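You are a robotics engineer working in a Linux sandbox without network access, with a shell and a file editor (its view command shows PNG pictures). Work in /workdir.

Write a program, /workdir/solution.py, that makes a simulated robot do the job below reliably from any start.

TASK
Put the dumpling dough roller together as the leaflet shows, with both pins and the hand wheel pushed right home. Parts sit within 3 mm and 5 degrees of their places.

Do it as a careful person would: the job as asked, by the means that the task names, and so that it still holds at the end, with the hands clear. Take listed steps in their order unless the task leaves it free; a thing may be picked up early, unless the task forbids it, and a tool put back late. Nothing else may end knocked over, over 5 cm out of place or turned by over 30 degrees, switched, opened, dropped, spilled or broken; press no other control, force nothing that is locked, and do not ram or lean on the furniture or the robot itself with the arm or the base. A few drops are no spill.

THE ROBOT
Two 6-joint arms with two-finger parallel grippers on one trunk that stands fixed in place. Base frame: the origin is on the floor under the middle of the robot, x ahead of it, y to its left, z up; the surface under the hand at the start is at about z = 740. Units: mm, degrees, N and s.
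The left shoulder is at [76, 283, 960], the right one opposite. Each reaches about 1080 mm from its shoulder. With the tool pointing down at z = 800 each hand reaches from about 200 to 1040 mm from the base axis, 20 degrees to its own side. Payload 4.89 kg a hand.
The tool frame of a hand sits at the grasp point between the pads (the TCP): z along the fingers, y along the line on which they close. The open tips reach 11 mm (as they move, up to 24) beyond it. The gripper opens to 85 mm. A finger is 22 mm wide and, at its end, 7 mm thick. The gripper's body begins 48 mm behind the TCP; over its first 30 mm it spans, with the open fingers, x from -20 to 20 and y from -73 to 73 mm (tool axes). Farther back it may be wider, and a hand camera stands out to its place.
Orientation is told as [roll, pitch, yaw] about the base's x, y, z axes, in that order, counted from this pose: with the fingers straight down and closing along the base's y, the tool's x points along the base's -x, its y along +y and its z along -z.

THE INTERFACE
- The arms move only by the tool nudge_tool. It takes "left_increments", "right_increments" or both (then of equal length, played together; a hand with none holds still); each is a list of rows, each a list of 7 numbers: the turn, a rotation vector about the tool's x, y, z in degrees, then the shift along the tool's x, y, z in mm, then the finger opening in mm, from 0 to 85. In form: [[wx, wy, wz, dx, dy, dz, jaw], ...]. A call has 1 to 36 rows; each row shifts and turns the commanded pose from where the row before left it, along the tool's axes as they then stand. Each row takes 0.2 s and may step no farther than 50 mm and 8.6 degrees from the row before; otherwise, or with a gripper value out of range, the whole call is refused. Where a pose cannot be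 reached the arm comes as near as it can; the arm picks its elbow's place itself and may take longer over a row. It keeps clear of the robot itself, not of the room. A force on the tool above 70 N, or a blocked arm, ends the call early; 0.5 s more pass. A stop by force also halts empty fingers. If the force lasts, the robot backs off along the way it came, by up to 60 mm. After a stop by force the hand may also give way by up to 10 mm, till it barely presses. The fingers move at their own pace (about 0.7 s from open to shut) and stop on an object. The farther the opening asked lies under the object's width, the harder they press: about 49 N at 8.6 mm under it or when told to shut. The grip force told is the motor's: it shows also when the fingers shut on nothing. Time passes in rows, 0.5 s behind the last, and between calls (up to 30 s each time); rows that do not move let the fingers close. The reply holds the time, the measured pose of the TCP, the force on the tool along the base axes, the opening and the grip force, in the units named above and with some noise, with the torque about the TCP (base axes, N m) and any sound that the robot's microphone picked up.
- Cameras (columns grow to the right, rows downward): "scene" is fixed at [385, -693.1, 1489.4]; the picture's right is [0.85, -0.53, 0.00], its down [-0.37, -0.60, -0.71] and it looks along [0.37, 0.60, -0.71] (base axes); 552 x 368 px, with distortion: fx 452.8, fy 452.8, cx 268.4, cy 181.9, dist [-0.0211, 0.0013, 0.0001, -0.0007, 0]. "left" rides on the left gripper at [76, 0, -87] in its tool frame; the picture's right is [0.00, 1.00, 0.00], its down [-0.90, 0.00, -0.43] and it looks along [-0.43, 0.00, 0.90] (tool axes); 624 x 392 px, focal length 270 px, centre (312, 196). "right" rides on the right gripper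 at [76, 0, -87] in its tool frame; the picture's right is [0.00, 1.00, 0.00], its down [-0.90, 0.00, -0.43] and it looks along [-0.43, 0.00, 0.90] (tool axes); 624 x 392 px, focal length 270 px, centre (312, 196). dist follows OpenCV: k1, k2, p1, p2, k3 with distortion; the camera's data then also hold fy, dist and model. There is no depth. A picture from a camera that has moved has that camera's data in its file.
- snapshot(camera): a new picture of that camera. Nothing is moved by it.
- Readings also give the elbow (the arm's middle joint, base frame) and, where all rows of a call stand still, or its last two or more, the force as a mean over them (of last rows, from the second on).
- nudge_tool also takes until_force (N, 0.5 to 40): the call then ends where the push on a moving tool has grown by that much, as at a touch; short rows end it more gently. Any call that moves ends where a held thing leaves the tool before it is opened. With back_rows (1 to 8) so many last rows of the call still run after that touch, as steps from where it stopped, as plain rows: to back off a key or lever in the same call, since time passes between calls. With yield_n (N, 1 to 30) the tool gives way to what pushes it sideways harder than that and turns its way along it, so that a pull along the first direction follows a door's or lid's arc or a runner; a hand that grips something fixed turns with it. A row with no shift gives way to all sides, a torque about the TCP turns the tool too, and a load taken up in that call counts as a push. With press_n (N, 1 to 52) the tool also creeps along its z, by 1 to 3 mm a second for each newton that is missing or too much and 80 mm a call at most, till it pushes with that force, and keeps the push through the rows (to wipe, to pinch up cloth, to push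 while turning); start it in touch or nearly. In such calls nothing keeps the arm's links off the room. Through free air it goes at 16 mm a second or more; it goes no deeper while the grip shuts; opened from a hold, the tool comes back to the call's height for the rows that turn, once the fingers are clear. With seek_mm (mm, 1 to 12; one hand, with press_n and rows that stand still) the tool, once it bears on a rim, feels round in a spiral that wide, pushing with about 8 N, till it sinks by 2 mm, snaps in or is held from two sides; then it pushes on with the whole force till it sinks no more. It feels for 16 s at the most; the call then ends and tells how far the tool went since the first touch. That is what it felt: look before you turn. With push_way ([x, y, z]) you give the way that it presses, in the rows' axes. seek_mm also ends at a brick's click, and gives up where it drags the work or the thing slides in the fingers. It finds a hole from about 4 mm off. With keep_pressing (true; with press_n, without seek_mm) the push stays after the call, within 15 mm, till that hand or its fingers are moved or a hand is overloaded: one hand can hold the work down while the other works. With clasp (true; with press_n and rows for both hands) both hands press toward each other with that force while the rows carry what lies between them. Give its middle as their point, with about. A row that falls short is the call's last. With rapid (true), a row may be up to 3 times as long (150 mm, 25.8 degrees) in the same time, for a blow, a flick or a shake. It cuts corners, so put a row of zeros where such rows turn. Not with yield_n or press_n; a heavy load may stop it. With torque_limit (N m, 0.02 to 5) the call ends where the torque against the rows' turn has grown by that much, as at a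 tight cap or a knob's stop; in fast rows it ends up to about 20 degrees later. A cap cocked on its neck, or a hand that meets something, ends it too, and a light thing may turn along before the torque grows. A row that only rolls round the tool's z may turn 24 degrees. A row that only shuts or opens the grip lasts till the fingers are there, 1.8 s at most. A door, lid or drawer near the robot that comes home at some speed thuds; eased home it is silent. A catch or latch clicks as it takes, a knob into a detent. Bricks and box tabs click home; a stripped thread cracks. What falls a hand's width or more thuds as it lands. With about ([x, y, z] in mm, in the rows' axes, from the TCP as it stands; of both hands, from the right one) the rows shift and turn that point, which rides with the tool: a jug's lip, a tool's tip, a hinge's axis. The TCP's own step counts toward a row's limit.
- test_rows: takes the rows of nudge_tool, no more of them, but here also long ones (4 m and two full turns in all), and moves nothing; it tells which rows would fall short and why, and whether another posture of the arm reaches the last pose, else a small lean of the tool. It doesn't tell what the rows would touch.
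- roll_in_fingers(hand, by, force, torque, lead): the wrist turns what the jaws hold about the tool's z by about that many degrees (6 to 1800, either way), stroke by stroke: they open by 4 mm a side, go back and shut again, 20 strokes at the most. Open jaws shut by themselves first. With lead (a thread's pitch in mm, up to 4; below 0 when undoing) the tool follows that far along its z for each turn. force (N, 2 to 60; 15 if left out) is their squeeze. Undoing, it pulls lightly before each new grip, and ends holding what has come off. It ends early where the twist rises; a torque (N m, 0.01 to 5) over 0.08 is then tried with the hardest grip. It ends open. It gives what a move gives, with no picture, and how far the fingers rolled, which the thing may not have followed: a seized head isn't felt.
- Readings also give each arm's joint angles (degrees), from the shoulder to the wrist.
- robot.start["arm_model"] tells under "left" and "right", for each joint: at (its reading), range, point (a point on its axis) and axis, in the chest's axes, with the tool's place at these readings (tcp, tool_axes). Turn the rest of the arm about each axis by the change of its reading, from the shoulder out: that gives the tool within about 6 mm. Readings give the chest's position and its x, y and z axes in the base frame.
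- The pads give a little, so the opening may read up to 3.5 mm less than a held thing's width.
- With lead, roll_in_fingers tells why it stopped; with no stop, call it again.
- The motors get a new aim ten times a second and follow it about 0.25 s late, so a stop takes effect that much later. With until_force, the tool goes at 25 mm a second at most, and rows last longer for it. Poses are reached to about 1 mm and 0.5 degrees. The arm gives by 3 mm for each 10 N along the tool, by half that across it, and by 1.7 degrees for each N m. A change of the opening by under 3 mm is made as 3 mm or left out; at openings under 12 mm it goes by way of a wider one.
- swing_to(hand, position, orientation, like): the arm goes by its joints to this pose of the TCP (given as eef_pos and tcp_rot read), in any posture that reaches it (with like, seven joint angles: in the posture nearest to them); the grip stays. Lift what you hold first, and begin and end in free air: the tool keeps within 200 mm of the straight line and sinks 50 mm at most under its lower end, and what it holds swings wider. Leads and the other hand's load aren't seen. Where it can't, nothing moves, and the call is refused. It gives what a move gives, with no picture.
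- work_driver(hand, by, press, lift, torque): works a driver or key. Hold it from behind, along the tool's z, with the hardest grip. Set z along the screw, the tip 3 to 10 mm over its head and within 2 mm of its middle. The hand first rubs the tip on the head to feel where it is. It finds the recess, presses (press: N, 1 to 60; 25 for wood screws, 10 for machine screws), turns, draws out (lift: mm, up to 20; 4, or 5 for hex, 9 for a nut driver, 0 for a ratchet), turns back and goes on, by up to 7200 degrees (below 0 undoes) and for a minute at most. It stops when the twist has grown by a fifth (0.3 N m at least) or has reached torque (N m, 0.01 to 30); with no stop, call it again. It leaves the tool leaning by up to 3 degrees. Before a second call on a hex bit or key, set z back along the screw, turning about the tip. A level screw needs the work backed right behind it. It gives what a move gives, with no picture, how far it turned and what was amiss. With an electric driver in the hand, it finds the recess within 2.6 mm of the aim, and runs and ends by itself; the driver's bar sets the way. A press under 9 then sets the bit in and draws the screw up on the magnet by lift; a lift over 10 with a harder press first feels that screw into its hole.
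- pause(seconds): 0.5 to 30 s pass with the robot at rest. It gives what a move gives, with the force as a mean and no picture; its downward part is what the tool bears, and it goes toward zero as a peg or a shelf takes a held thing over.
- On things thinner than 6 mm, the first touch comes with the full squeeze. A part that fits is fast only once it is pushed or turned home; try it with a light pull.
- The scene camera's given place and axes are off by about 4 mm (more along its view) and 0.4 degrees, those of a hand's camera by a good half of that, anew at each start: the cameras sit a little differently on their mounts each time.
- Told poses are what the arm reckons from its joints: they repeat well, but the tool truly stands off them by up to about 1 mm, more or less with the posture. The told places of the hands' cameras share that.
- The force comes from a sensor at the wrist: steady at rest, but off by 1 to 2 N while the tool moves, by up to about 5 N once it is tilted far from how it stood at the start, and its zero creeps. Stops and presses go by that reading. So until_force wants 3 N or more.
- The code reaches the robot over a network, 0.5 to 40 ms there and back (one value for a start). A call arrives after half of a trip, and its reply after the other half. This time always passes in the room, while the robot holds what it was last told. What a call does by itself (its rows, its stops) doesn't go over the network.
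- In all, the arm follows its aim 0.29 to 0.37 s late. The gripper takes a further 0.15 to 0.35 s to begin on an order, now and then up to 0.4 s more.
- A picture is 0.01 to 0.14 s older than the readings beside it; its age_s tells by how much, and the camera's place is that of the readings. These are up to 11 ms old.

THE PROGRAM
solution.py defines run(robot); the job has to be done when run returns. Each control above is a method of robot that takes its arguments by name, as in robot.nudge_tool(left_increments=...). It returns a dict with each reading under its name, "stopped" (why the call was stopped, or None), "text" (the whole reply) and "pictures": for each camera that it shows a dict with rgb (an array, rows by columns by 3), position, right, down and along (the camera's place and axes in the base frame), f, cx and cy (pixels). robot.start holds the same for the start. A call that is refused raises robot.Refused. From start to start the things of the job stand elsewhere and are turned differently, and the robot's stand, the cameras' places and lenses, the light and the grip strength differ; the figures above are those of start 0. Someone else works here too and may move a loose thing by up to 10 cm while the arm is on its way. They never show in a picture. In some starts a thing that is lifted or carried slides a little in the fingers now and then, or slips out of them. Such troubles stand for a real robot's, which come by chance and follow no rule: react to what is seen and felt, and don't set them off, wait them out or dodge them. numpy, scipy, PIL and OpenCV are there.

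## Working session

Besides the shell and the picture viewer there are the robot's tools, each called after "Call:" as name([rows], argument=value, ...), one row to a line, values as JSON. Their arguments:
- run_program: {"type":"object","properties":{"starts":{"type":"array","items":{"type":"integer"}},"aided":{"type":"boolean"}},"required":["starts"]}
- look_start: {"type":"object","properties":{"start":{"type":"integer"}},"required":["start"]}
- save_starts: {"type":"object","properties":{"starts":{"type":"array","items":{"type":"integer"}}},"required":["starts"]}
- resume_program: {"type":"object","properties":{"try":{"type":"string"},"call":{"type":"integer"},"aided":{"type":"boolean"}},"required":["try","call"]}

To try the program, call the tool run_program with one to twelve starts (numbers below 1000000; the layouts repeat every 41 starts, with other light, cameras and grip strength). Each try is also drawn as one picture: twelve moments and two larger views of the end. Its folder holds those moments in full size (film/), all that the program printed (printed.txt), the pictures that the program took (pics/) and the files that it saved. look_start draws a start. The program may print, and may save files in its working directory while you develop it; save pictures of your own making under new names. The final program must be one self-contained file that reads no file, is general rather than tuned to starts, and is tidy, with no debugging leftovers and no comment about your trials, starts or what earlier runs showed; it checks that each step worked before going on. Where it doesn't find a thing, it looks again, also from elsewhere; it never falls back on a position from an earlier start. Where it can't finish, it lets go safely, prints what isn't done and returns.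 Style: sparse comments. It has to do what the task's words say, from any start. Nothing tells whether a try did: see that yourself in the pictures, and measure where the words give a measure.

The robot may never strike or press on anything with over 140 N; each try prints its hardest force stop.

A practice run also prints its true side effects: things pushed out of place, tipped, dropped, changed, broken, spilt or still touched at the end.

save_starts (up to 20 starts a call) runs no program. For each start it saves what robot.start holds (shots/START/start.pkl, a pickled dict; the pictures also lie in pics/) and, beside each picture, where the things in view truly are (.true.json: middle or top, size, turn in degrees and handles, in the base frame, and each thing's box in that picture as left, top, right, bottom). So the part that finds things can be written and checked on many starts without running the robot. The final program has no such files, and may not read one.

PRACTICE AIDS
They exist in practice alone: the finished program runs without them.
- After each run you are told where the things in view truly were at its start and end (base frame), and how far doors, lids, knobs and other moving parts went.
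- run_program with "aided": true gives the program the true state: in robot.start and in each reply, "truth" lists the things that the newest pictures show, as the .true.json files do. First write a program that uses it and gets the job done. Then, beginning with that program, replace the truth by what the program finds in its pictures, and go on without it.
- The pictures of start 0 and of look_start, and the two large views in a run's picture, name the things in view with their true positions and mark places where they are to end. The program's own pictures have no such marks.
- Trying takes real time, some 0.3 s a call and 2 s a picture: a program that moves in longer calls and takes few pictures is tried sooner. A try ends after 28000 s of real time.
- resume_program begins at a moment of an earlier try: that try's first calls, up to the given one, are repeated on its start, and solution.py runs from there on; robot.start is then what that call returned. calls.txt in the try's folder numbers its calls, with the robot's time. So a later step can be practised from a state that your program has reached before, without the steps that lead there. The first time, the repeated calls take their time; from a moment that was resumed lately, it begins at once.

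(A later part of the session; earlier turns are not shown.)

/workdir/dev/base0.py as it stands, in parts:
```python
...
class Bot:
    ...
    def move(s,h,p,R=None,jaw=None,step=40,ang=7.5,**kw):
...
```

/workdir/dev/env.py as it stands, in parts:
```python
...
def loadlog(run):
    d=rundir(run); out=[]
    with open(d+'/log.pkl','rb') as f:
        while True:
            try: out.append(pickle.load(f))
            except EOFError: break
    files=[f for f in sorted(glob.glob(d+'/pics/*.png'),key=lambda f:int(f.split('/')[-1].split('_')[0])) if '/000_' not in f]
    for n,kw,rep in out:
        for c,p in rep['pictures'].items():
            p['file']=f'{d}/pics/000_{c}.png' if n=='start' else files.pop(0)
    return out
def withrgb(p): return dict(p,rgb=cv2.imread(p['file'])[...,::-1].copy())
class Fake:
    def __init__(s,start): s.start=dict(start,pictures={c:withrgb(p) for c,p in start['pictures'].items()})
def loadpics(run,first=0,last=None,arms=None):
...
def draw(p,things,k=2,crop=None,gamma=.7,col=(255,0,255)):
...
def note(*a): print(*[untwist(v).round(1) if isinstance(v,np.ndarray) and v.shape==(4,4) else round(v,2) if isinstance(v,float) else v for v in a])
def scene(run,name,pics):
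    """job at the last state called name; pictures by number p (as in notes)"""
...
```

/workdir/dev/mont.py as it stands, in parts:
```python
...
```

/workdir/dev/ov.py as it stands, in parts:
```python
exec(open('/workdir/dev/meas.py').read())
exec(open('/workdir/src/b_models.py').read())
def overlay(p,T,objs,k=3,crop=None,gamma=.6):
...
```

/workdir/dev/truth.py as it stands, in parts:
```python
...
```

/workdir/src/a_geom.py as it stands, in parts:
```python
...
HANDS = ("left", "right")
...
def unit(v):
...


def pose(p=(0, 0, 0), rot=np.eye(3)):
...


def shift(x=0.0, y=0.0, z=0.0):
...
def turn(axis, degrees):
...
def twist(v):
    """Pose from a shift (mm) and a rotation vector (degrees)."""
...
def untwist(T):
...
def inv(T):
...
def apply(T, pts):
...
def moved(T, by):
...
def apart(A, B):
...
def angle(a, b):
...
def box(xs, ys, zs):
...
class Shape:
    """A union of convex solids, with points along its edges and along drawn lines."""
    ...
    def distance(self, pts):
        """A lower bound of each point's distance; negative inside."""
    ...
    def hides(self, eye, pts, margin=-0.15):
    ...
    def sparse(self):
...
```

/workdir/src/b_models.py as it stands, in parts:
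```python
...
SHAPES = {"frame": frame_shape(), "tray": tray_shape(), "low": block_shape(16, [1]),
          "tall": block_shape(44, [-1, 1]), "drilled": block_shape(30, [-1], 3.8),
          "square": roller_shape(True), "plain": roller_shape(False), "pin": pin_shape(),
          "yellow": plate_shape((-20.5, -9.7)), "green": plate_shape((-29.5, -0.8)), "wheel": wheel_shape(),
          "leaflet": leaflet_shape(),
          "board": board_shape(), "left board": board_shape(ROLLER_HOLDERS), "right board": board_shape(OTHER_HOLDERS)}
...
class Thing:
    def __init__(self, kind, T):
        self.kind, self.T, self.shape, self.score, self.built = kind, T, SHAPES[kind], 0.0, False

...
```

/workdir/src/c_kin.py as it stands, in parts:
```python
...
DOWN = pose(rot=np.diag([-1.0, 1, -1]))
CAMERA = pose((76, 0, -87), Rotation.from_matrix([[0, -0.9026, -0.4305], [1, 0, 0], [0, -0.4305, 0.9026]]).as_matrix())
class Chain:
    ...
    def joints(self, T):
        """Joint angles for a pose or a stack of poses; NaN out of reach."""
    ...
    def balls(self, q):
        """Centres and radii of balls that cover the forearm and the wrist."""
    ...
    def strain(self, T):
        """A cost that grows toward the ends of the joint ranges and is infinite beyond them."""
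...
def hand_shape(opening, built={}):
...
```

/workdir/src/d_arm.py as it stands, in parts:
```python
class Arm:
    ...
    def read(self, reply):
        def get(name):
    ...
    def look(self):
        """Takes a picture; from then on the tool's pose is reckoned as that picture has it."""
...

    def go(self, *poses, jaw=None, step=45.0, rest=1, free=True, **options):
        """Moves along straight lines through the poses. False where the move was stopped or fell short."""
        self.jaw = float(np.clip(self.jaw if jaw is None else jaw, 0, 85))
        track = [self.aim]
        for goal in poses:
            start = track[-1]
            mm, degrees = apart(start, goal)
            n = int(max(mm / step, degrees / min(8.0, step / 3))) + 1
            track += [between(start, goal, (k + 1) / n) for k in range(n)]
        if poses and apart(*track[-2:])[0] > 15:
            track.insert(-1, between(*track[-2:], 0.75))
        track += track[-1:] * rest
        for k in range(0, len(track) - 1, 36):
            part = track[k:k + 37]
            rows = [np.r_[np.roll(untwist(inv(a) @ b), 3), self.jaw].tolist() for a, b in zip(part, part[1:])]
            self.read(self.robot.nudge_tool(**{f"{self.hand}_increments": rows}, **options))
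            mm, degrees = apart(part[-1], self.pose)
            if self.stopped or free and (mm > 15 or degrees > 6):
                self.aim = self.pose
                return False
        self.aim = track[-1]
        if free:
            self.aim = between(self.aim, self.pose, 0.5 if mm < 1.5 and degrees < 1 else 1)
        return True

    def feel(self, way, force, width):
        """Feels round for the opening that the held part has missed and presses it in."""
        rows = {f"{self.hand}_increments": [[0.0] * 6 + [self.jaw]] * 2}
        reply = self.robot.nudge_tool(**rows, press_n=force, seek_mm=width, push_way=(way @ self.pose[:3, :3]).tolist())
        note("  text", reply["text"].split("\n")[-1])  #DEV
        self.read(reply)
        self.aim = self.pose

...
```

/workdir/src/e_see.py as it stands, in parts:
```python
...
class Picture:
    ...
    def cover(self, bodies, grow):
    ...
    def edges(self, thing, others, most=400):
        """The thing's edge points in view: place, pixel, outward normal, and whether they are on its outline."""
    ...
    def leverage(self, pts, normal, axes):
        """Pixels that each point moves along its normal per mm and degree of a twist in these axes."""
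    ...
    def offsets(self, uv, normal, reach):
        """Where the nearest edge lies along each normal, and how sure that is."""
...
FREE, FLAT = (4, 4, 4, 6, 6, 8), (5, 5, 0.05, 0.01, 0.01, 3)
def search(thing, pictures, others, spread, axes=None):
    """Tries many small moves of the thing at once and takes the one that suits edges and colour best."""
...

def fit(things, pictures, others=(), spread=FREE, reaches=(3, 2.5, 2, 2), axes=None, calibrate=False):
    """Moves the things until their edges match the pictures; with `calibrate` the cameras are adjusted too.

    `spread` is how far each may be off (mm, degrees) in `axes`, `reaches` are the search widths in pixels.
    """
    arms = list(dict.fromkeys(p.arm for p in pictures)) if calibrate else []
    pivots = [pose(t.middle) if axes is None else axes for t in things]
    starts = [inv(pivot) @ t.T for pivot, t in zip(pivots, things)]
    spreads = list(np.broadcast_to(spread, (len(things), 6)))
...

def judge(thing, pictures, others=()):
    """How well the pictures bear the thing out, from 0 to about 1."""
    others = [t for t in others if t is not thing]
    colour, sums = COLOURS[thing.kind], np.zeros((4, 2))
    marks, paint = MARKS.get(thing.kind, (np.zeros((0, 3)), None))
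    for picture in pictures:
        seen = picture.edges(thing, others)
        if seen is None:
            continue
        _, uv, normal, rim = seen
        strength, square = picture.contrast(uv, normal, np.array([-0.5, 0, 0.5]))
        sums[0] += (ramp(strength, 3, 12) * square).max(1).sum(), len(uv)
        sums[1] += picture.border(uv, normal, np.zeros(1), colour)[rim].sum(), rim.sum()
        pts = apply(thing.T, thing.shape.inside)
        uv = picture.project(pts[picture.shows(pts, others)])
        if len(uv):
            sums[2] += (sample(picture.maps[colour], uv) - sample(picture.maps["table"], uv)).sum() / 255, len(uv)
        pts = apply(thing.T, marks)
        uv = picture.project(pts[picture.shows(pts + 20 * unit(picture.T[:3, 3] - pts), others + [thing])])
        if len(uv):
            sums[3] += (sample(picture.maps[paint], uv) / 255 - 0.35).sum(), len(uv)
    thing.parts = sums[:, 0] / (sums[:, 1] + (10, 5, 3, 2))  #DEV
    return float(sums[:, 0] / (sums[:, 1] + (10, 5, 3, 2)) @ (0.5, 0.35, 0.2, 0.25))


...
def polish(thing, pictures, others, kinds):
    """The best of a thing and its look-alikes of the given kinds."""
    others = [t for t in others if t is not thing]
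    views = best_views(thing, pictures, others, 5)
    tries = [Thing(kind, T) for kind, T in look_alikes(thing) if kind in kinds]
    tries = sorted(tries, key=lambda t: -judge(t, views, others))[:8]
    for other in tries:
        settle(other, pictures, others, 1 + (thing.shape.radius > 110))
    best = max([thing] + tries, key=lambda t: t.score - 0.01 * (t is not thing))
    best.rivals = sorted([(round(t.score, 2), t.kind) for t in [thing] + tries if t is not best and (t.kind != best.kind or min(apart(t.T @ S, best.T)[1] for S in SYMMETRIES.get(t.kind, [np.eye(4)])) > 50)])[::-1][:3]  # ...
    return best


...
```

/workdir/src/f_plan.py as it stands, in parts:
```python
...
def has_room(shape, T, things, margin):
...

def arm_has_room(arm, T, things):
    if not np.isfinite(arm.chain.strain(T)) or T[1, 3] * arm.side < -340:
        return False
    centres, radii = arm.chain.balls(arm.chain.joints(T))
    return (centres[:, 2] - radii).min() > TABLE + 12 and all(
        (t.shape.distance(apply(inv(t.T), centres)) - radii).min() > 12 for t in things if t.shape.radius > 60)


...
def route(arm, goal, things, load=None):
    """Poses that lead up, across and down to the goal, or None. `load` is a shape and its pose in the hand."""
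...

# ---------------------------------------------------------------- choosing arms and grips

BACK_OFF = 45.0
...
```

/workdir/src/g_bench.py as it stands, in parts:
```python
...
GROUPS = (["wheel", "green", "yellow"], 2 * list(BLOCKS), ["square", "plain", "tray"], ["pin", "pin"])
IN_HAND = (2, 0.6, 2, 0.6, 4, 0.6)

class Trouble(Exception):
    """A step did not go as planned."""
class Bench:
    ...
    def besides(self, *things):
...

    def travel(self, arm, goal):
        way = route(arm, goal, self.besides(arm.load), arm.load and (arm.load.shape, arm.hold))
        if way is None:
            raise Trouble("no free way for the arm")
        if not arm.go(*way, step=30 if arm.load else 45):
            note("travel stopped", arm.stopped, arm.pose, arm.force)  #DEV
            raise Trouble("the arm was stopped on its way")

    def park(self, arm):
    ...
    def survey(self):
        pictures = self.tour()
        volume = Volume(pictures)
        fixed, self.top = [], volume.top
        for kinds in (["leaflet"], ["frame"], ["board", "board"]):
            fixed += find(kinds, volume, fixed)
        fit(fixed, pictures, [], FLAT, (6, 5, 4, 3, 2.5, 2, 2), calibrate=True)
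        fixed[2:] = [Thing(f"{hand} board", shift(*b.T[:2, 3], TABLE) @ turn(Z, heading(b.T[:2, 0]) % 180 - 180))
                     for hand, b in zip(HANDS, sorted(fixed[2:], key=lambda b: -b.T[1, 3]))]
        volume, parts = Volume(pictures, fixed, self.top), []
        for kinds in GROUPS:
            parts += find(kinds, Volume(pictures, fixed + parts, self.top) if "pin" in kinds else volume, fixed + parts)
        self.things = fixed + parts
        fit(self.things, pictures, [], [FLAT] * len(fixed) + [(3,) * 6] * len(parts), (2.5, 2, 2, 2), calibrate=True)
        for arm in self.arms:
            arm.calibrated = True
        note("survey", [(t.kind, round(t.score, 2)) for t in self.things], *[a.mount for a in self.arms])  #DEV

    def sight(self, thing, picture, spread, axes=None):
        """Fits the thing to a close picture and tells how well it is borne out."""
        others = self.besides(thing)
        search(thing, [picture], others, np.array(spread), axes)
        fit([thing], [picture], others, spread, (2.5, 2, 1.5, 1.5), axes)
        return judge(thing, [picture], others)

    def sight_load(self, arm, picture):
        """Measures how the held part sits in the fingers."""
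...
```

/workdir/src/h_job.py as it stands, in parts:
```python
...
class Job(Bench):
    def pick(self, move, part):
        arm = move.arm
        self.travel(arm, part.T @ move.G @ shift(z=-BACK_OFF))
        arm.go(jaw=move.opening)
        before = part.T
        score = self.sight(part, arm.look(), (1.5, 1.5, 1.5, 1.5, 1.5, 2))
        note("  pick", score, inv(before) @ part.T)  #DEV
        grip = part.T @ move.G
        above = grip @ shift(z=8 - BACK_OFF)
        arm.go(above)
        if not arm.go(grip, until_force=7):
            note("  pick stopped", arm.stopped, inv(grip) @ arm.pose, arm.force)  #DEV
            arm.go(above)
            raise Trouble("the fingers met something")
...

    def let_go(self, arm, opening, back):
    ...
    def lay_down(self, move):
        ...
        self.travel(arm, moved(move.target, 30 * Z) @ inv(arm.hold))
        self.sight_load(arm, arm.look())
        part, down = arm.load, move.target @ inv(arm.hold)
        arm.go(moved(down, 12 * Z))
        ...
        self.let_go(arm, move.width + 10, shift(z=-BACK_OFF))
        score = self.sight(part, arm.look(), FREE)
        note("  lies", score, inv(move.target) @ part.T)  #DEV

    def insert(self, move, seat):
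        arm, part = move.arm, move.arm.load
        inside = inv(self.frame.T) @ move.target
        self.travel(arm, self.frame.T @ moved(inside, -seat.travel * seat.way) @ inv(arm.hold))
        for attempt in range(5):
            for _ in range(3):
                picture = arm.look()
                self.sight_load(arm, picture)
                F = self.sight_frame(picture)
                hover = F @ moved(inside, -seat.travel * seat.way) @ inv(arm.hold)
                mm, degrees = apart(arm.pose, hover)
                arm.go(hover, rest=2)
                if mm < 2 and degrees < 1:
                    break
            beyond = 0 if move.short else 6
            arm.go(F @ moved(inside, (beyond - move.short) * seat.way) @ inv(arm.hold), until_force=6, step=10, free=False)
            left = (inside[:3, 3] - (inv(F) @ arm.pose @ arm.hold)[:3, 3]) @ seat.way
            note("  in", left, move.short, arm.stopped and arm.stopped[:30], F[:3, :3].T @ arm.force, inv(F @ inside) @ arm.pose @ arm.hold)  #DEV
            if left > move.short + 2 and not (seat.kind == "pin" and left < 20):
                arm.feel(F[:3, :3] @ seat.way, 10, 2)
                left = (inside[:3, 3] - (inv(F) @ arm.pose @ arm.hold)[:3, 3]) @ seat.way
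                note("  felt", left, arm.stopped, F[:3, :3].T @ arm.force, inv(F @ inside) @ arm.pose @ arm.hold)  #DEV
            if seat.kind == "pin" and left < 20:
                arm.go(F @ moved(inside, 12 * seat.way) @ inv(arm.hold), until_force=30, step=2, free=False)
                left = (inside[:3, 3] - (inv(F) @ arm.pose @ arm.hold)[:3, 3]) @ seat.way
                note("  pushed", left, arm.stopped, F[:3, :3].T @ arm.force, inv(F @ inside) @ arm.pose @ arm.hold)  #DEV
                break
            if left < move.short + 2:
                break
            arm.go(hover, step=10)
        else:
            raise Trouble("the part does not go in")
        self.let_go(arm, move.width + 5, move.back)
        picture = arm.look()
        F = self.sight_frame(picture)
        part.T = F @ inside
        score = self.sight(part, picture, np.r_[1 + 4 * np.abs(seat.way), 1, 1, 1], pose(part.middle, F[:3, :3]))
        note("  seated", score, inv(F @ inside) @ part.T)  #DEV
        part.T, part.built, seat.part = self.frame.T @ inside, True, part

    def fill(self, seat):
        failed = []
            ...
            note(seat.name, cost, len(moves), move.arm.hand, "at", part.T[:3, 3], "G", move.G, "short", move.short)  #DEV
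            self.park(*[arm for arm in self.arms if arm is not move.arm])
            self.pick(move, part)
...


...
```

Call:
resume_program(try="013_start36", call=161, aided=true)

```text
start 36: the program ran to its end; ended at 658 s after 117 calls; force stops 0; side effects: roller outlet is still touched; picture: runs/014_start36/film.png
truly, at the start (base frame, mm): dough roller frame middle [795.0, 0.0, 813.0], turned -90.0 degrees; low bearing block middle [677.0, 365.0, 755.0], turned -90.0 degrees; tall bearing block middle [677.0, 290.0, 769.0], turned -90.0 degrees; drilled bearing block middle [677.0, 215.0, 762.0], turned -90.0 degrees; locking pin middle [543.0, -340.0, 749.0], turned 101.0 degrees; low bearing block middle [792.0, 421.0, 753.0], turned -75.0 degrees; tall bearing block middle [771.0, 332.0, 769.0], turned 136.0 degrees; drilled bearing block middle [914.0, -96.0, 755.0], turned 116.0 degrees; locking pin middle [698.0, -388.0, 767.0], turned -90.0 degrees; square-ended roller shaft middle [830.0, 289.0, 776.0], turned -90.0 degrees; plain roller shaft middle [961.0, 322.0, 767.0], turned -176.0 degrees; red hand wheel middle [847.0, -383.0, 806.0], turned -90.0 degrees; flour tray middle [543.0, -237.0, 752.0], turned -82.0 degrees; yellow guard plate middle [795.0, -225.0, 806.0], turned -90.0 degrees; green outlet plate middle [885.0, -225.0, 806.0], turned -90.0 degrees; grey parts board middle [795.0, 290.0, 758.0], turned -90.0 degrees
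truly, at the end (base frame, mm): dough roller frame middle [796.0, 0.0, 813.0], turned -90.0 degrees; tall bearing block middle [796.0, -56.0, 834.0], turned -90.0 degrees; drilled bearing block middle [796.0, 56.0, 871.0], turned -90.0 degrees; locking pin middle [787.0, -56.0, 874.0], turned -90.0 degrees; low bearing block middle [796.0, -57.0, 804.0], turned -90.0 degrees; tall bearing block middle [796.0, 56.0, 834.0], turned 90.0 degrees; drilled bearing block middle [797.0, -56.0, 871.0], turned 91.0 degrees; locking pin middle [786.0, 56.0, 874.0], turned -90.0 degrees; square-ended roller shaft middle [796.0, -9.0, 812.0], turned -90.0 degrees; plain roller shaft middle [796.0, 6.0, 856.0], turned -90.0 degrees; red hand wheel middle [847.0, -383.0, 806.0], turned -90.0 degrees; flour tray middle [796.0, 0.0, 760.0], turned 90.0 degrees; yellow guard plate middle [795.0, -225.0, 806.0], turned -90.0 degrees; green outlet plate middle [825.0, 7.0, 953.0], turned 89.0 degrees; leaflet middle [1071.0, -9.0, 873.0], turned -91.0 degrees; grey parts board middle [795.0, -290.0, 763.0], turned -90.0 degrees
the part does not go in
```

```bash
cd /workdir; d=$(ls -d runs/* | tail -1); echo $d; cat $d/notes.txt | cut -c1-260
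```

```text
runs/014_start36
c161 p0 t0 drilled block on the gear side 0.65 1 left at [676.8 215.0 762.7] G [-0.0 0.0 26.5 127.3 -127.3 0.0] short 4
c164 p1 t364   pick 0.82 [0.1 0.7 -0.7 -0.2 0.7 0.0]
c167 p1 t369   closed 25.20 24.80 [0.2 -0.2 -0.3 0.1 0.1 -0.0] [-0.1 0.4 0.6]
c168 p1 t371   lifted 25.20 [0.1 -0.2 -2.1]
c170 p2 t377   load 0.82 [-0.4 0.2 -1.1 0.4 0.4 0.6]
c170 p2 t377   frame 0.90 [0.6 -0.5 0.8 -0.1 -0.1 -0.0]
c172 p2 t380   in 31.07 4 stopped in row 3 (left hand):  [1.0 -0.2 -1.2] [0.5 -0.2 31.1 -0.2 0.0 -0.1]
c173 p2 t399   text chest axes: [[1.0, 0.0, 0.0001], [0.0, 1.0, 0.0001], [-0.0001, -0.0001, 1.0]]
c173 p2 t399   felt 2.18 None [4.4 2.6 4.6] [-0.1 -0.0 2.2 0.2 -0.2 -0.8]
c176 p3 t403   frame 0.92 [0.5 -0.5 0.7 -0.1 -0.0 -0.0]
c176 p3 t403   seated 0.85 [-0.3 -1.2 1.2 -0.6 -0.5 -0.6]
c176 p3 t403 drilled block on the wheel side 0.88 1 right at [914.6 -95.9 754.4] G [-0.0 -7.0 26.1 -119.3 119.3 15.7] short 4
c180 p4 t417   pick 0.64 [-0.4 0.4 -0.0 -0.4 0.6 -0.2]
c183 p4 t422   closed 25.20 24.80 [0.3 -0.4 0.1 0.1 -0.1 -0.1] [-0.1 -1.2 0.3]
c184 p4 t424   lifted 25.20 [-0.2 -1.0 -2.1]
c186 p5 t428   load 0.76 [-0.3 -0.1 -0.8 0.5 0.4 0.2]
c186 p5 t428   frame 0.88 [-0.3 -0.1 0.4 0.1 0.0 -0.1]
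c188 p5 t432   in 3.76 4 None [2.1 -0.0 -1.0] [-0.1 0.1 3.8 -0.2 0.2 0.1]
c191 p6 t435   frame 0.87 [-0.4 -0.1 0.1 0.1 0.0 -0.0]
c191 p6 t435   seated 0.89 [-0.6 -1.2 2.3 0.3 1.1 0.2]
c191 p6 t435 pin on the gear side 0.00 1 right at [698.6 -388.7 766.1] G [0.0 -43.0 14.6 127.3 -127.3 0.0] short 0
c194 p7 t441   pick 0.77 [-0.6 2.5 -1.9 1.9 -1.4 -0.5]
c197 p7 t447   closed 23.20 23.40 [-0.2 0.1 -0.0 -0.1 -0.1 -0.1] [0.3 -0.5 1.0]
c198 p7 t448   lifted 23.20 [0.4 -0.5 -0.5]
c201 p8 t457   load 0.69 [0.7 -1.0 -2.1 0.9 -0.9 1.1]
c201 p8 t457   frame 0.82 [-0.1 0.3 0.9 0.0 0.0 -0.3]
c203 p9 t459   load 0.70 [-0.7 0.8 1.1 -0.4 0.3 -1.3]
c203 p9 t459   frame 0.71 [0.0 0.7 -0.2 0.0 0.0 0.1]
c205 p10 t460   load 0.68 [-0.3 0.2 0.4 -0.7 0.4 -1.5]
c205 p10 t460   frame 0.76 [-0.9 -0.3 0.0 0.1 -0.1 0.8]
c207 p10 t463   in 79.49 0 stopped in row 3 (right hand): [0.9 -0.9 -0.2] [0.5 -79.5 -1.2 -0.2 -0.1 0.0]
c208 p10 t474   text chest axes: [[1.0, 0.0, 0.0], [0.0, 1.0, 0.0], [0.0, 0.0, 1.0]]
c208 p10 t474   felt -0.80 None [0.9 -0.0 -0.4] [-0.8 0.8 -1.4 0.7 -0.5 -0.1]
c209 p10 t476   pushed -4.41 None [3.3 -23.5 -1.1] [-1.5 4.4 -2.5 -0.7 0.1 0.5]
c212 p11 t480   frame 0.86 [-0.4 0.4 0.5 0.0 0.0 -0.4]
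c212 p11 t480   seated 0.32 [-0.4 -0.7 1.1 1.4 0.0 -0.2]
c212 p11 t480 pin on the wheel side 0.21 1 right at [542.9 -341.0 748.6] G [0.0 -43.0 14.6 127.3 127.3 0.0] short 0
c215 p12 t486   pick 0.82 [1.2 -1.6 -2.3 -1.5 -1.2 -0.7]
c218 p12 t492   closed 23.20 23.40 [0.5 0.1 -0.1 -0.1 -0.1 -0.1] [0.3 -1.1 0.7]
c219 p12 t493   lifted 23.20 [0.1 -0.9 -0.5]
c222 p13 t502   load 0.90 [-0.6 -0.3 -1.2 -0.4 2.9 -0.1]
c222 p13 t502   frame 0.92 [-1.8 0.6 1.3 0.0 -0.0 -0.4]
c224 p14 t504   load 0.90 [-0.3 -0.1 0.3 -0.4 -0.1 0.0]
c224 p14 t504   frame 0.95 [-1.8 0.5 0.7 0.0 0.0 -0.3]
c226 p14 t510   in 1.13 0 stopped in row 11 (right hand) [0.0 -0.5 0.3] [-0.2 -1.1 -1.2 -0.1 -0.1 0.1]
c227 p14 t512   pushed -0.97 stopped in row 7 (right hand): the force on the tool changed by as much as was asked; the commanded pose now lies on the row's line, as far along as the tool got [2.4 1.0 -0.7] [0.5 1.0 -2.4 -0.9 -0.1 0.3]
c230 p15 t515   frame 0.84 [-1.0 0.9 0.7 0.0 0.0 0.3]
c230 p15 t515   seated 0.58 [-0.8 -0.4 -0.3 1.4 0.1 -0.1]
c230 p15 t515 green plate 0.37 1 right at [886.0 -225.2 805.9] G [6.1 0.0 60.5 -0.0 -165.0 -0.0] short 0
c233 p16 t522   pick 0.95 [1.0 0.3 0.6 0.2 -0.4 -0.1]
c236 p16 t527   closed 3.90 4 [0.5 0.4 -0.1 0.1 0.2 0.0] [0.4 0.0 1.2]
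c237 p16 t529   lifted 3.90 [0.6 -0.2 -0.4]
c240 p17 t538   load 0.92 [-0.5 -0.1 0.4 0.2 -4.8 -0.1]
c240 p17 t538   frame 0.83 [-0.7 0.5 1.3 0.0 0.1 0.5]
c242 p18 t540   load 0.90 [0.3 -0.3 -0.1 0.1 -0.9 0.4]
c242 p18 t540   frame 0.78 [-0.4 0.7 1.4 -0.0 0.1 0.2]
c244 p19 t541   load 0.87 [0.0 0.6 1.2 -0.0 -1.8 -0.8]
c244 p19 t541   frame 0.79 [-0.3 0.4 1.3 0.0 0.0 0.2]
c246 p19 t544   in 89.02 0 stopped in row 4 (right hand): [1.0 -0.5 0.5] [0.2 0.8 89.0 0.3 -0.1 0.1]
c247 p19 t562   text chest axes: [[1.0, 0.0, 0.0003], [0.0, 1.0, 0.0001], [-0.0003, -0.0001, 1.0]]
c247 p19 t562   felt 87.58 None [3.8 -0.4 8.4] [0.5 1.3 87.6 0.4 0.4 2.0]
c249 p20 t563   load 0.90 [-0.0 0.3 -0.3 0.2 -0.7 -0.3]
c249 p20 t563   frame 0.74 [-0.2 0.5 1.1 -0.1 0.0 0.2]
c251 p21 t564   load 0.89 [-0.0 -0.0 0.2 0.1 -0.2 0.0]
c251 p21 t564   frame 0.77 [0.2 0.4 1.6 0.0 -0.0 0.3]
c253 p21 t568   in 87.05 0 stopped in row 4 (right hand): [1.3 -0.4 -0.0] [0.2 -0.6 87.1 -0.0 -0.0 0.1]
c254 p21 t585   text chest axes: [[1.0, 0.0, 0.0002], [0.0, 1.0, 0.0], [-0.0002, 0.0, 1.0]]
c254 p21 t585   felt 86.22 None [3.4 0.4 6.7] [-0.5 0.6 86.2 0.6 0.6 3.0]
c256 p22 t586   load 0.89 [-0.3 0.1 -0.4 0.0 0.5 -0.1]
c256 p22 t586   frame 0.71 [-0.3 0.6 1.3 -0.0 0.0 0.3]
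c258 p23 t588   load 0.89 [0.1 0.1 -0.5 0.0 0.3 -0.1]
c258 p23 t588   frame 0.72 [0.1 0.9 1.6 0.1 0.0 0.2]
c260 p23 t591   in 88.37 0 stopped in row 4 (right hand): [1.4 -0.5 0.7] [0.6 0.5 88.4 0.1 -0.0 -0.2]
c261 p23 t608   text chest axes: [[1.0, 0.0, 0.0002], [0.0, 1.0, 0.0001], [-0.0002, -0.0001, 1.0]]
c261 p23 t608   felt 87.55 None [2.8 0.2 7.9] [0.3 1.6 87.6 0.6 0.7 1.5]
c263 p24 t610   load 0.90 [-0.3 0.0 0.8 0.1 -0.2 -0.1]
c263 p24 t610   frame 0.74 [-0.1 0.6 1.5 0.0 -0.1 0.4]
c265 p25 t611   load 0.89 [-0.3 -0.3 -1.1 -0.1 2.0 0.3]
c265 p25 t611   frame 0.77 [-0.2 0.5 1.3 -0.0 0.1 0.3]
c267 p26 t612   load 0.90 [0.2 -0.0 -0.3 0.0 -0.1 0.1]
c267 p26 t612   frame 0.81 [-0.4 0.6 1.3 -0.0 0.0 0.2]
c269 p26 t616   in 89.74 0 stopped in row 3 (right hand): [1.2 -0.8 0.9] [-0.1 -0.1 89.7 0.3 -0.1 0.1]
c270 p26 t633   text chest axes: [[1.0, 0.0, 0.0001], [0.0, 1.0, 0.0], [-0.0001, 0.0, 1.0]]
c270 p26 t633   felt 88.39 None [2.6 0.8 5.6] [0.4 0.1 88.4 0.4 0.4 2.9]
c272 p27 t634   load 0.90 [0.7 0.1 1.2 -0.0 0.4 -0.2]
c272 p27 t634   frame 0.75 [-0.4 0.5 1.2 -0.0 0.0 0.3]
c274 p28 t636   load 0.91 [-0.1 0.1 -0.1 0.1 0.4 -0.1]
c274 p28 t636   frame 0.76 [-0.1 0.2 1.2 -0.0 -0.0 0.3]
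c276 p28 t639   in 88.48 0 stopped in row 4 (right hand): [1.2 -0.3 0.9] [-0.2 0.1 88.5 0.0 0.2 0.2]
c277 p28 t656   text chest axes: [[1.0, 0.0, 0.0001], [0.0, 1.0, 0.0], [-0.0001, 0.0, 1.0]]
c277 p28 t656   felt 87.26 None [2.0 -0.0 6.0] [-0.2 0.7 87.3 0.1 0.9 2.0]
c278 p28 t658 TROUBLE the part does not go in
```

```bash
cd /workdir; cat > /tmp/a.py <<'E'
exec(open('/workdir/dev/env.py').read())
L=loadlog('014_start36')
import re
seen=set()
for i,(n,kw,rep) in enumerate(L[1:]):
    ex=[l for l in rep.get('text','').split('\n') if not re.match('left|right|chest|time|stopped in',l)]
    if ex and n!='snapshot': print(i+162,ex)
    seen|=set(rep)
print(seen)
job,P=scene('014_start36',-2,[16,17,10])
arm=job.arms[1]; ims=[]
for p in P: ims.append(draw(p,job.things,1.5,(130,0,500,392),gamma=1))
cv2.imwrite('/workdir/pics/m.png',np.hstack(ims))
E
python3 /tmp/a.py | cut -c1-420
```

```text
173 ['the left tool went since the first touch: [-0.7, 0.4, 0.0]']
208 ['the right tool went since the first touch: [79.9, 2.4, -1.8]']
247 ['the right tool went since the first touch: [0.5, -0.2, -1.4]']
254 ['the right tool went since the first touch: [0.2, 0.3, -0.7]']
261 ['the right tool went since the first touch: [0.8, -0.1, -0.7]']
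270 ['the right tool went since the first touch: [0.2, -0.3, -1.5]']
277 ['the right tool went since the first touch: [0.7, 0.2, -0.7]']
{'right_elbow', 'left_wrist_force', 'chest axes', 'left_mean force', 'stopped in row 7 (right hand)', 'right_tcp_rot', 'right_width', 'left_width', 'right_wrist_force', 'stopped', 'pictures', 'stopped in row 3 (right hand)', 'truth', 'right_gripper_force', 'the left tool went since the first touch', 'stopped in row 4 (right hand)', 'right_torque', 'taken', 'left_torque', 'the right tool went since the first touch', "[ WARN:0@0.855] global loadsave.cpp:275 findDecoder imread_('/workdir/runs/014_start36/pics/000_left.png'): can't open/read file: check file path/integrity
Traceback (most recent call last):
  File "/tmp/a.py", line 10, in <module>
    job,P=scene('014_start36',-2,[16,17,10])
          ~~~~~^^^^^^^^^^^^^^^^^^^^^^^^^^^^^
  File "<string>", line 72, in scene
  File "<string>", line 22, in __init__
  File "<string>", line 20, in withrgb
TypeError: 'NoneType' object is not subscriptable
```

View /workdir/pics/m.png

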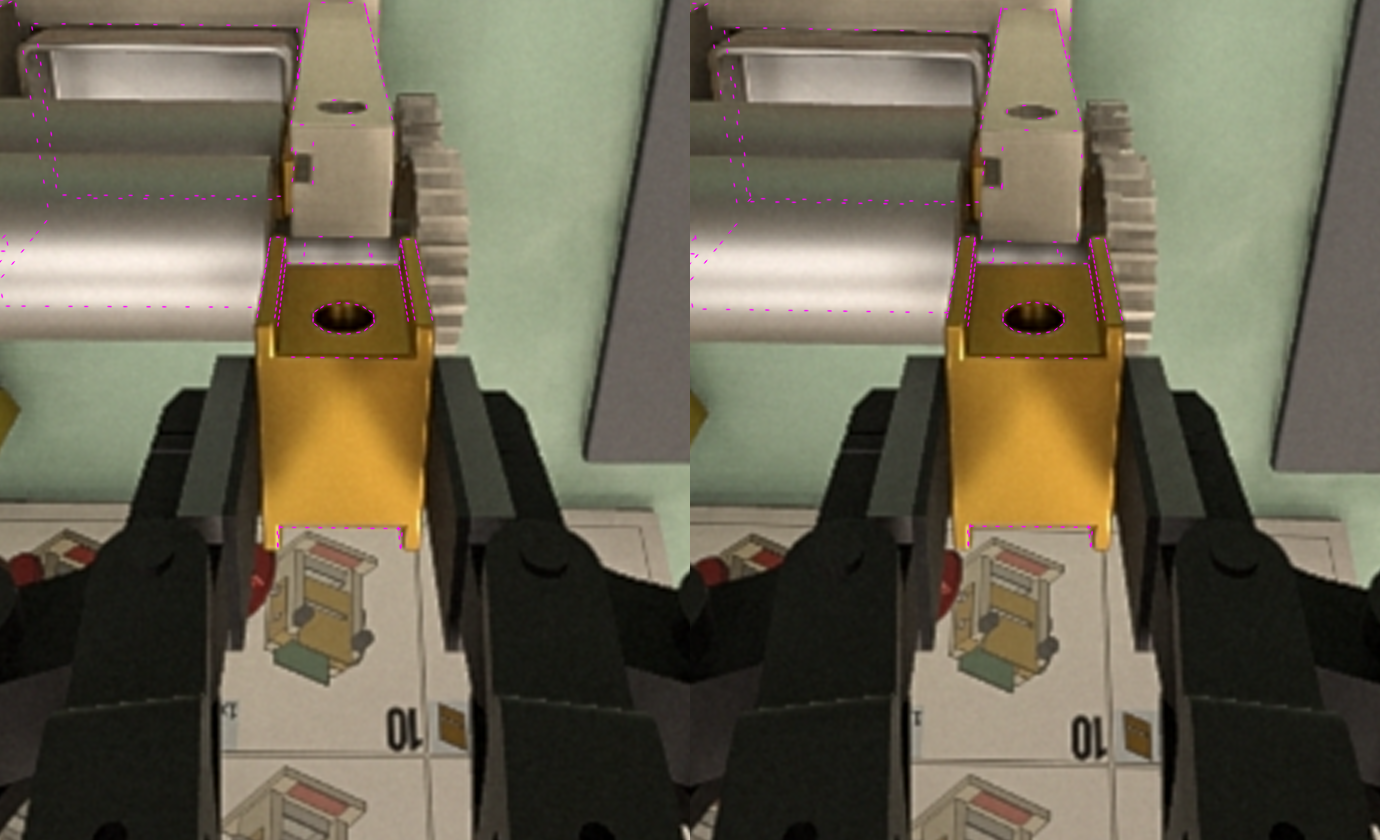

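```bash
cd /workdir; ls runs/014_start36/pics | head -5; python3 - <<'E'
s=open('/workdir/dev/env.py').read()
s=s.replace("class Fake:\n    def __init__(s,start): s.start=dict(start,pictures={c:withrgb(p) for c,p in start['pictures'].items()})",
"class Fake:\n    def __init__(s,start): s.start=dict(start,pictures={c:withrgb(start['pictures'][c]) if c in start['pictures'] and os.path.exists(start['pictures'][c]['file']) else dict(rgb=np.zeros((240,8,3),np.uint8)) for c in HANDS})")
open('/workdir/dev/env.py','w').write(s)
E
cat > /tmp/a.py <<'E'
exec(open('/workdir/dev/env.py').read())
job,P=scene('014_start36',-2,[16,17,10])
print([p.file for p in P])
arm=job.arms[1]; ims=[]
for p in P: ims.append(draw(p,job.things,1.5,(130,0,500,392),gamma=1))
cv2.imwrite('/workdir/pics/m.png',np.hstack(ims))
E
python3 /tmp/a.py | cut -c1-420
```

```text
192_left.json
192_left.png
195_left.json
195_left.png
202_left.json
['/workdir/runs/014_start36/pics/267_right.png', '/workdir/runs/014_start36/pics/270_right.png', '/workdir/runs/014_start36/pics/238_right.png']
```

View /workdir/pics/m.png

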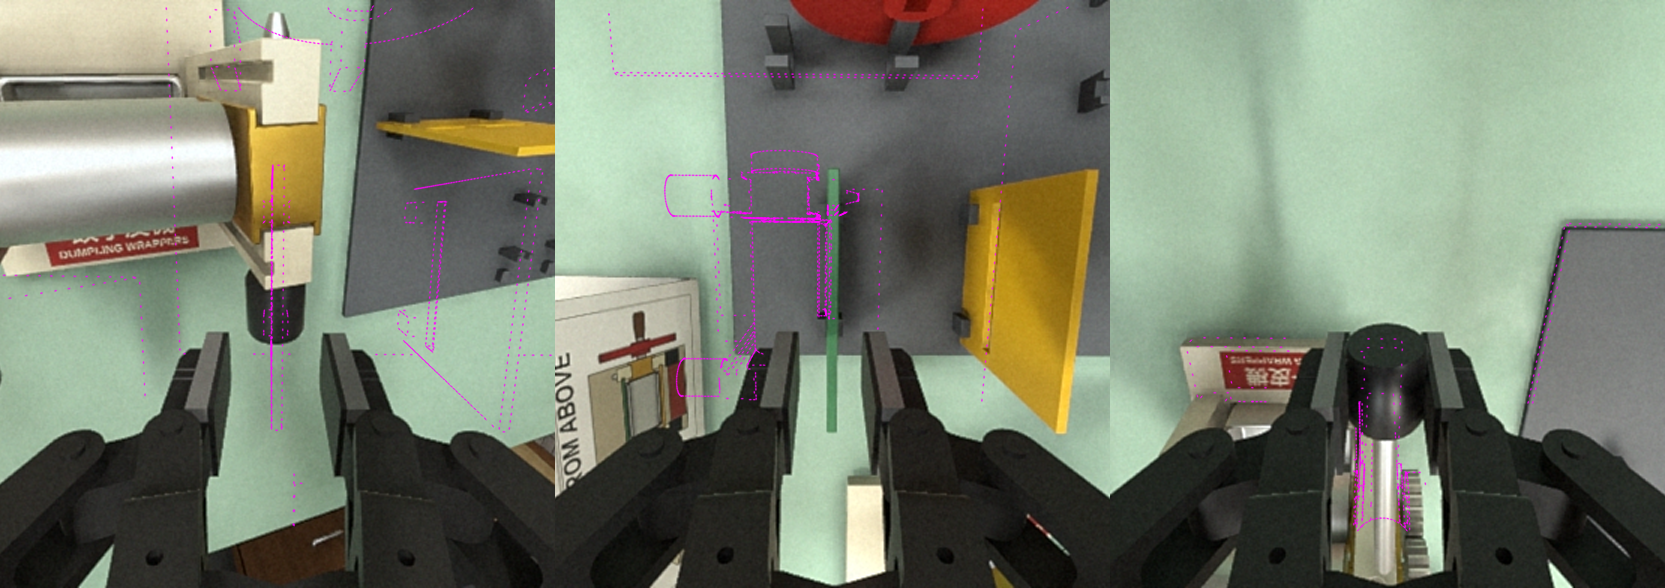

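```bash
cd /workdir; python3 - <<'E'
s=open('dev/env.py').read()
s=s.replace("    for n,kw,rep in out:\n        for c,p","    files=files[len(files)-sum(len(r['pictures']) for n,k,r in out[1:]):]\n    for n,kw,rep in out:\n        for c,p")
open('dev/env.py','w').write(s)

s=open('src/b_models.py').read()
s=s.replace('''    def __init__(self, kind, T):
        self.kind, self.T, self.shape, self.score, self.built = kind, T, SHAPES[kind], 0.0, False''','''    def __init__(self, kind, T, shape=None):
        self.kind, self.T, self.shape, self.score, self.built = kind, T, shape or SHAPES[kind], 0.0, False''')
open('src/b_models.py','w').write(s)

s=open('src/e_see.py').read()
a=s.index('def fit(things'); b=s.index('def judge(')
s=s[:a]+'''def fit(things, pictures, others=(), spread=FREE, reaches=(3, 2.5, 2, 2), axes=None, expected=None, slack=None, calibrate=False):
    """Moves the things until their edges match the pictures.

    `spread` is how far each may be from its `expected` pose (mm, degrees) in its `axes`, and `reaches` are the search
    widths in pixels. `slack` frees each picture's pose by so many mm, `calibrate` the cameras on their mounts too.
    """
    arms = list(dict.fromkeys(p.arm for p in pictures)) if calibrate else []
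    loose = pictures if slack is not None else []
    pivots = axes or [pose(t.middle) for t in things]
    starts = [inv(pivot) @ T for pivot, T in zip(pivots, expected or [t.T for t in things])]
    spreads = [*np.broadcast_to(spread, (len(things), 6)), *[(3, 3, 5, 0.3, 0.3, 0.3)] * len(arms),
               *np.outer(np.broadcast_to(slack or 0, len(loose)), (1, 1, 1, 0.125, 0.125, 0.125))]
    stiff = 1 / np.concatenate(spreads) ** 2
    state = np.array([untwist(inv(pivot) @ t.T @ inv(start)) for pivot, t, start in zip(pivots, things, starts)]
                     + [untwist(a.mount) for a in arms] + [untwist(p.error) for p in loose])
    for reach in reaches:
        H, g = np.diag(stiff), -stiff * state.ravel()
        for (i, thing), (j, picture) in itertools.product(enumerate(things), enumerate(pictures)):
            seen = picture.edges(thing, [t for t in (*things, *others) if t is not thing])
            if seen is None:
                continue
            pts, uv, normal, _ = seen
            off, sure = picture.offsets(uv, normal, reach)
            weight = sure / (1 + (off / max(reach / 3, 0.6)) ** 2) ** 1.5
            blocks = [i] + ([len(things) + arms.index(picture.arm)] if arms else []) + ([len(things) + len(arms) + j] if loose else [])
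            J = np.c_[picture.leverage(pts, normal, pivots[i] @ pose(state[i, :3])),
                      np.tile(-picture.leverage(pts, normal, picture.T), len(blocks) - 1)]
            cells = (6 * np.array(blocks)[:, None] + np.arange(6)).ravel()
            H[np.ix_(cells, cells)] += J.T @ (J * weight[:, None])
            g[cells] += J.T @ (weight * off)
        for row, change in zip(state, np.linalg.solve(H, g).reshape(-1, 6)):
            row[:] = np.r_[row[:3] + change[:3], untwist(twist(change) @ twist(row))[3:]]
        for thing, pivot, start, row in zip(things, pivots, starts, state):
            thing.T = pivot @ twist(row) @ start
        for arm, row in zip(arms, state[len(things):]):
            arm.mount = twist(row)
        for picture, row in zip(loose, state[len(things) + len(arms):]):
            picture.error = twist(row)


'''+s[b:]
open('src/e_see.py','w').write(s)

s=open('src/d_arm.py').read()
s=s.replace('''    def go(self''','''    def bodies(self, T=None):
        """The hand and the forearm as things, with the tool at T or where it is."""
        T = self.pose if T is None else T
        found, q = [Thing("hand", T, hand_shape(self.width))], self.chain.joints(T)
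        if np.isfinite(q).all():
            centres, radii = self.chain.balls(q)
            ball = unit(np.delete(box(*[(-1, 0, 1)] * 3), 13, axis=0))
            limbs = [np.vstack([centres[k] + radii[k] * ball for k in ends]) for ends in ((0, 7), (8, 11), (12, 15), (16, 17))]
            found.append(Thing("arm", np.eye(4), Shape(limbs, spacing=40.0)))
        return found

    def go(self''')
s=s.replace('''reply["text"].split("\\n")[-1])''','''[l for l in reply["text"].split("\\n") if not l.startswith(("left", "right", "chest", "time"))])''')
open('src/d_arm.py','w').write(s)

s=open('src/f_plan.py').read()
s=s.replace('''# ---------------------------------------------------------------- choosing arms and grips
''','''def lookouts(arm, marks, side, things, rivals):
    """Tool poses, best first, from which the camera sees the marks from about `side`, well clear of `rivals`."""
    poses, costs, target = [], [], marks.mean(0)
    for azimuth, height, span, roll in itertools.product(range(0, 360, 15), (15, 30, 45, 60), (200, 250, 310, 390), range(0, 360, 45)):
        view = turn(Z, azimuth) @ turn(Y, height) @ shift(-span) @ turn(Y, 90) @ turn(Z, roll - 90)
        poses.append(pose(target) @ view @ inv(CAMERA))
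        costs.append(span / 130 - 3 * abs(view[:3, 2] @ side) + angle(poses[-1][:3, 2], -Z) / 80)
    costs = np.array(costs) + arm.chain.strain(np.array(poses))
    for k in np.argsort(costs)[:min(500, np.isfinite(costs).sum())]:
        T, eye = poses[k], apply(poses[k], CAMERA[:3, 3])
        if not arm_has_room(arm, T, things + rivals, 40):
            continue
        hidden = np.any([t.shape.hides(apply(inv(t.T), eye), apply(inv(t.T), marks)) for t in things + rivals], axis=0)
        if hidden.mean() < 0.45 and has_room(hand_shape(arm.width), T, things, 25) and has_room(hand_shape(arm.width), T, rivals, 45):
            yield T


# ---------------------------------------------------------------- choosing arms and grips
''')
s=s.replace('''def arm_has_room(arm, T, things):''','''def arm_has_room(arm, T, things, margin=12):''')
s=s.replace('''TABLE + 12 and all(
        (t.shape.distance(apply(inv(t.T), centres)) - radii).min() > 12 for''','''TABLE + margin and all(
        (t.shape.distance(apply(inv(t.T), centres)) - radii).min() > margin for''')
open('src/f_plan.py','w').write(s)

s=open('src/g_bench.py').read()
s=s.replace('''    def travel(self, arm, goal):
        way = route(arm, goal, self.besides(arm.load), arm.load and (arm.load.shape, arm.hold))
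''','''    def other(self, arm):
        return self.arms[arm is self.arms[0]]

    def way_to(self, arm, goal):
        return route(arm, goal, self.besides(arm.load) + self.other(arm).bodies(), arm.load and (arm.load.shape, arm.hold))

    def travel(self, arm, goal, way=None):
        way = way or self.way_to(arm, goal)
''')
s=s.replace("FLAT, (6, 5, 4, 3, 2.5, 2, 2), calibrate=True)","FLAT, (6, 5, 4, 3, 2.5, 2, 2), slack=0.4, calibrate=True)")
s=s.replace("(2.5, 2, 2, 2), calibrate=True)","(2.5, 2, 2, 2), slack=0.4, calibrate=True)")
s=s.replace("round(t.score, 2)","round(float(t.score), 2)")
a=s.index('    def sight(self')
s=s[:a]+'''    def look(self, arm):
        picture = arm.look()
        picture.clear &= ~picture.cover([(t.shape, t.T) for t in self.other(arm).bodies()], 3)
        return picture

    def post(self, arm, marks, side, busy):
        """Sends the arm where it can watch the marks while the other tool passes through the `busy` poses."""
        other = self.other(arm)
        rivals = [t for T in busy for t in other.bodies(T)]
        for T in itertools.islice(lookouts(arm, marks, side, self.besides(other.load), rivals), 6):
            way = self.way_to(arm, T)
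            if way:
                self.travel(arm, T, way)
                note("  posted", apply(T, CAMERA[:3, 3]) - marks.mean(0), side)  #DEV
                return True
        return False

    def sight(self, thing, pictures, spread, axes=None):
        """Fits the thing to close pictures and tells how well it is borne out."""
        others, expected = self.besides(thing), thing.T
        axes = pose(thing.middle) if axes is None else axes
        search(thing, pictures, others, np.array(spread), axes)
        fit([thing], pictures, others, spread, (2.5, 2, 1.5, 1.5), [axes], [expected])
        return judge(thing, pictures, others)

    def measure(self, part, spread, axes, pictures):
        """Fits a part and the frame together. Gives the frame's pose as the first picture has it, and the part's score."""
        others, expected, frames = self.besides(self.frame, part), [self.frame.T, part.T], []
        for picture in pictures:
            frames.append(Thing("frame", self.frame.T))
            search(frames[-1], [picture], others + [part], np.array((2, 2, 1, 0.1, 0.1, 0.6)))
            fit(frames[-1:], [picture], others + [part], BY_FRAME, (2.5, 2), expected=expected[:1])
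            picture.error = inv(picture.T) @ frames[0].T @ inv(frames[-1].T) @ picture.T
        frame = frames[0]
        search(part, pictures, others + [frame], np.array(spread), axes)
        fit([frame, part], pictures, others, [BY_FRAME, spread], (2.5, 2, 1.5, 1.5, 1.5), [pose(frame.middle), axes], expected,
            [0.01, 1.5][:len(pictures)])
        score = judge(part, pictures, others + [frame])
        note("  frame", *[judge(frame, [p], others + [part]) for p in pictures], inv(self.frame.T) @ frame.T, pictures[-1].error,  #DEV
             "part", *[judge(part, [p], others + [frame]) for p in pictures], inv(axes) @ part.T @ inv(expected[1]) @ axes)  #DEV
        return frame.T, score
'''
s=s.replace("IN_HAND = (2, 0.6, 2, 0.6, 4, 0.6)","IN_HAND, BY_FRAME = (2, 0.6, 2, 0.6, 3, 0.6), (1.5, 1.5, 1, 0.15, 0.15, 0.5)")
open('src/g_bench.py','w').write(s)

s=open('src/h_job.py').read()
s=s.replace("self.sight(part, arm.look(), (1.5","self.sight(part, [arm.look()], (1.5").replace("self.sight(part, arm.look(), FREE)","self.sight(part, [arm.look()], FREE)")
s=s.replace('''        self.sight_load(arm, arm.look())
''','''        self.sight(arm.load, [arm.look()], IN_HAND, arm.pose)
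        arm.hold = inv(arm.pose) @ arm.load.T
''')
a=s.index('    def insert('); b=s.index('    def fill(')
s=s[:a]+'''    def insert(self, move, seat):
        arm, eye, part = move.arm, self.other(move.arm), move.arm.load
        F, inside = self.frame.T, inv(self.frame.T) @ move.target

        def tool(short):
            return F @ moved(inside, -short * seat.way) @ inv(arm.hold)

        def left():
            return (inside - inv(F) @ arm.pose @ arm.hold)[:3, 3] @ seat.way

        self.travel(arm, tool(seat.travel))
        marks = apply(arm.pose @ arm.hold, part.shape.sparse[30::5])
        marks = marks[marks @ F[:3, :3] @ seat.way >= np.median(marks @ F[:3, :3] @ seat.way)]
        watchers = [arm] + [eye] * self.post(eye, marks, arm.pose[:3, 1], [arm.pose, tool(move.short)])
        for attempt in range(3):
            for _ in range(3):
                pictures = [self.look(a) for a in watchers]
                F, score = self.measure(part, IN_HAND, arm.pose, pictures)
                arm.hold = inv(arm.pose) @ part.T
                mm, degrees = apart(arm.pose, tool(seat.travel))
                if mm < 3 and degrees < 1.5:
                    break
                arm.go(tool(seat.travel), rest=2)
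            arm.go(tool(seat.travel - 5), rest=2)
            arm.aim = arm.pose
            arm.go(tool(move.short or -6), until_force=6, step=10, free=False)
            note("  in", left(), move.short, bool(arm.stopped), F[:3, :3].T @ arm.force, inv(F @ inside) @ arm.pose @ arm.hold)  #DEV
            if left() > move.short + 2.5:
                arm.feel(F[:3, :3] @ seat.way, 10, 2)
                note("  felt", left(), arm.stopped, F[:3, :3].T @ arm.force, inv(F @ inside) @ arm.pose @ arm.hold)  #DEV
            if seat.kind == "pin" and left() < 20:
                arm.go(tool(-12), until_force=25, step=2, free=False)
                note("  pushed", left(), bool(arm.stopped), F[:3, :3].T @ arm.force, inv(F @ inside) @ arm.pose @ arm.hold)  #DEV
            if left() < move.short + 2.5:
                break
            arm.go(tool(seat.travel), step=10)
        else:
            raise Trouble("the part does not go in")
        self.let_go(arm, move.width + 5, move.back)
        part.T = F @ inside
        F, score = self.measure(part, np.r_[1 + 4 * np.abs(seat.way), 1, 1, 1], pose(part.middle, F[:3, :3]), [self.look(a) for a in watchers])
        note("  seated", score, inv(F @ inside) @ part.T)  #DEV
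        part.T, part.built, seat.part = self.frame.T @ inside, True, part
        self.park(eye)

'''+s[b:]
s=s.replace("self.park(*[arm for arm in self.arms if arm is not move.arm])","self.park(self.other(move.arm))")
open('src/h_job.py','w').write(s)
E
cat > /tmp/a.py <<'E'
exec(open('/workdir/dev/env.py').read())
job,P=scene('014_start36',-1,[17])
eye,arm=job.arms; arm.pose=arm.aim; eye.pose=eye.aim
t0=time.time(); marks=apply(arm.pose@arm.hold,arm.load.shape.sparse[30::5]); rivals=arm.bodies()
for T in itertools.islice(lookouts(eye,marks,arm.pose[:3,1],job.besides(arm.load),rivals),4):
    print(untwist(T@DOWN),apply(T,CAMERA[:3,3])-marks.mean(0),eye.chain.joints(T),len(job.way_to(eye,T) or []),time.time()-t0)
E
python3 /tmp/a.py; python3 dev/resume.py 014_start36 "green"
```

```text
[ 698.89    0.6  1011.05   -0.    -49.5     0.  ] [-241.48    0.     64.7 ] [ 30.18  30.44  95.32 171.11 112.47  20.69] 21 0.44650983810424805
[ 703.18   33.21 1011.05   -6.48  -49.21  -14.05] [-233.25   62.5    64.7 ] [ 22.63  26.61 102.51 178.36  95.8    4.98] 20 0.5200352668762207
[ 696.52   22.63 1002.24  -35.65  -46.87   29.65] [-241.48   -0.     64.7 ] [ 21.96  29.65 106.8  194.6   90.82  54.03] 20 0.6042487621307373
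[ 696.52  -21.42 1002.24   35.65  -46.87  -29.65] [-241.48   -0.     64.7 ] [ 37.85  39.1   85.69 164.58 136.64 -12.4 ] 21 0.6711850166320801
1454 lines
resume 014_start36 call 230 green plate
```

```bash
cd /workdir; sed -n '1p;229,231p;$p' runs/014_start36/calls.txt
```

```text
1 4.2 s nudge_tool
229 515.3 s nudge_tool
230 515.4 s snapshot
231 520.5 s nudge_tool
278 657.5 s nudge_tool
```

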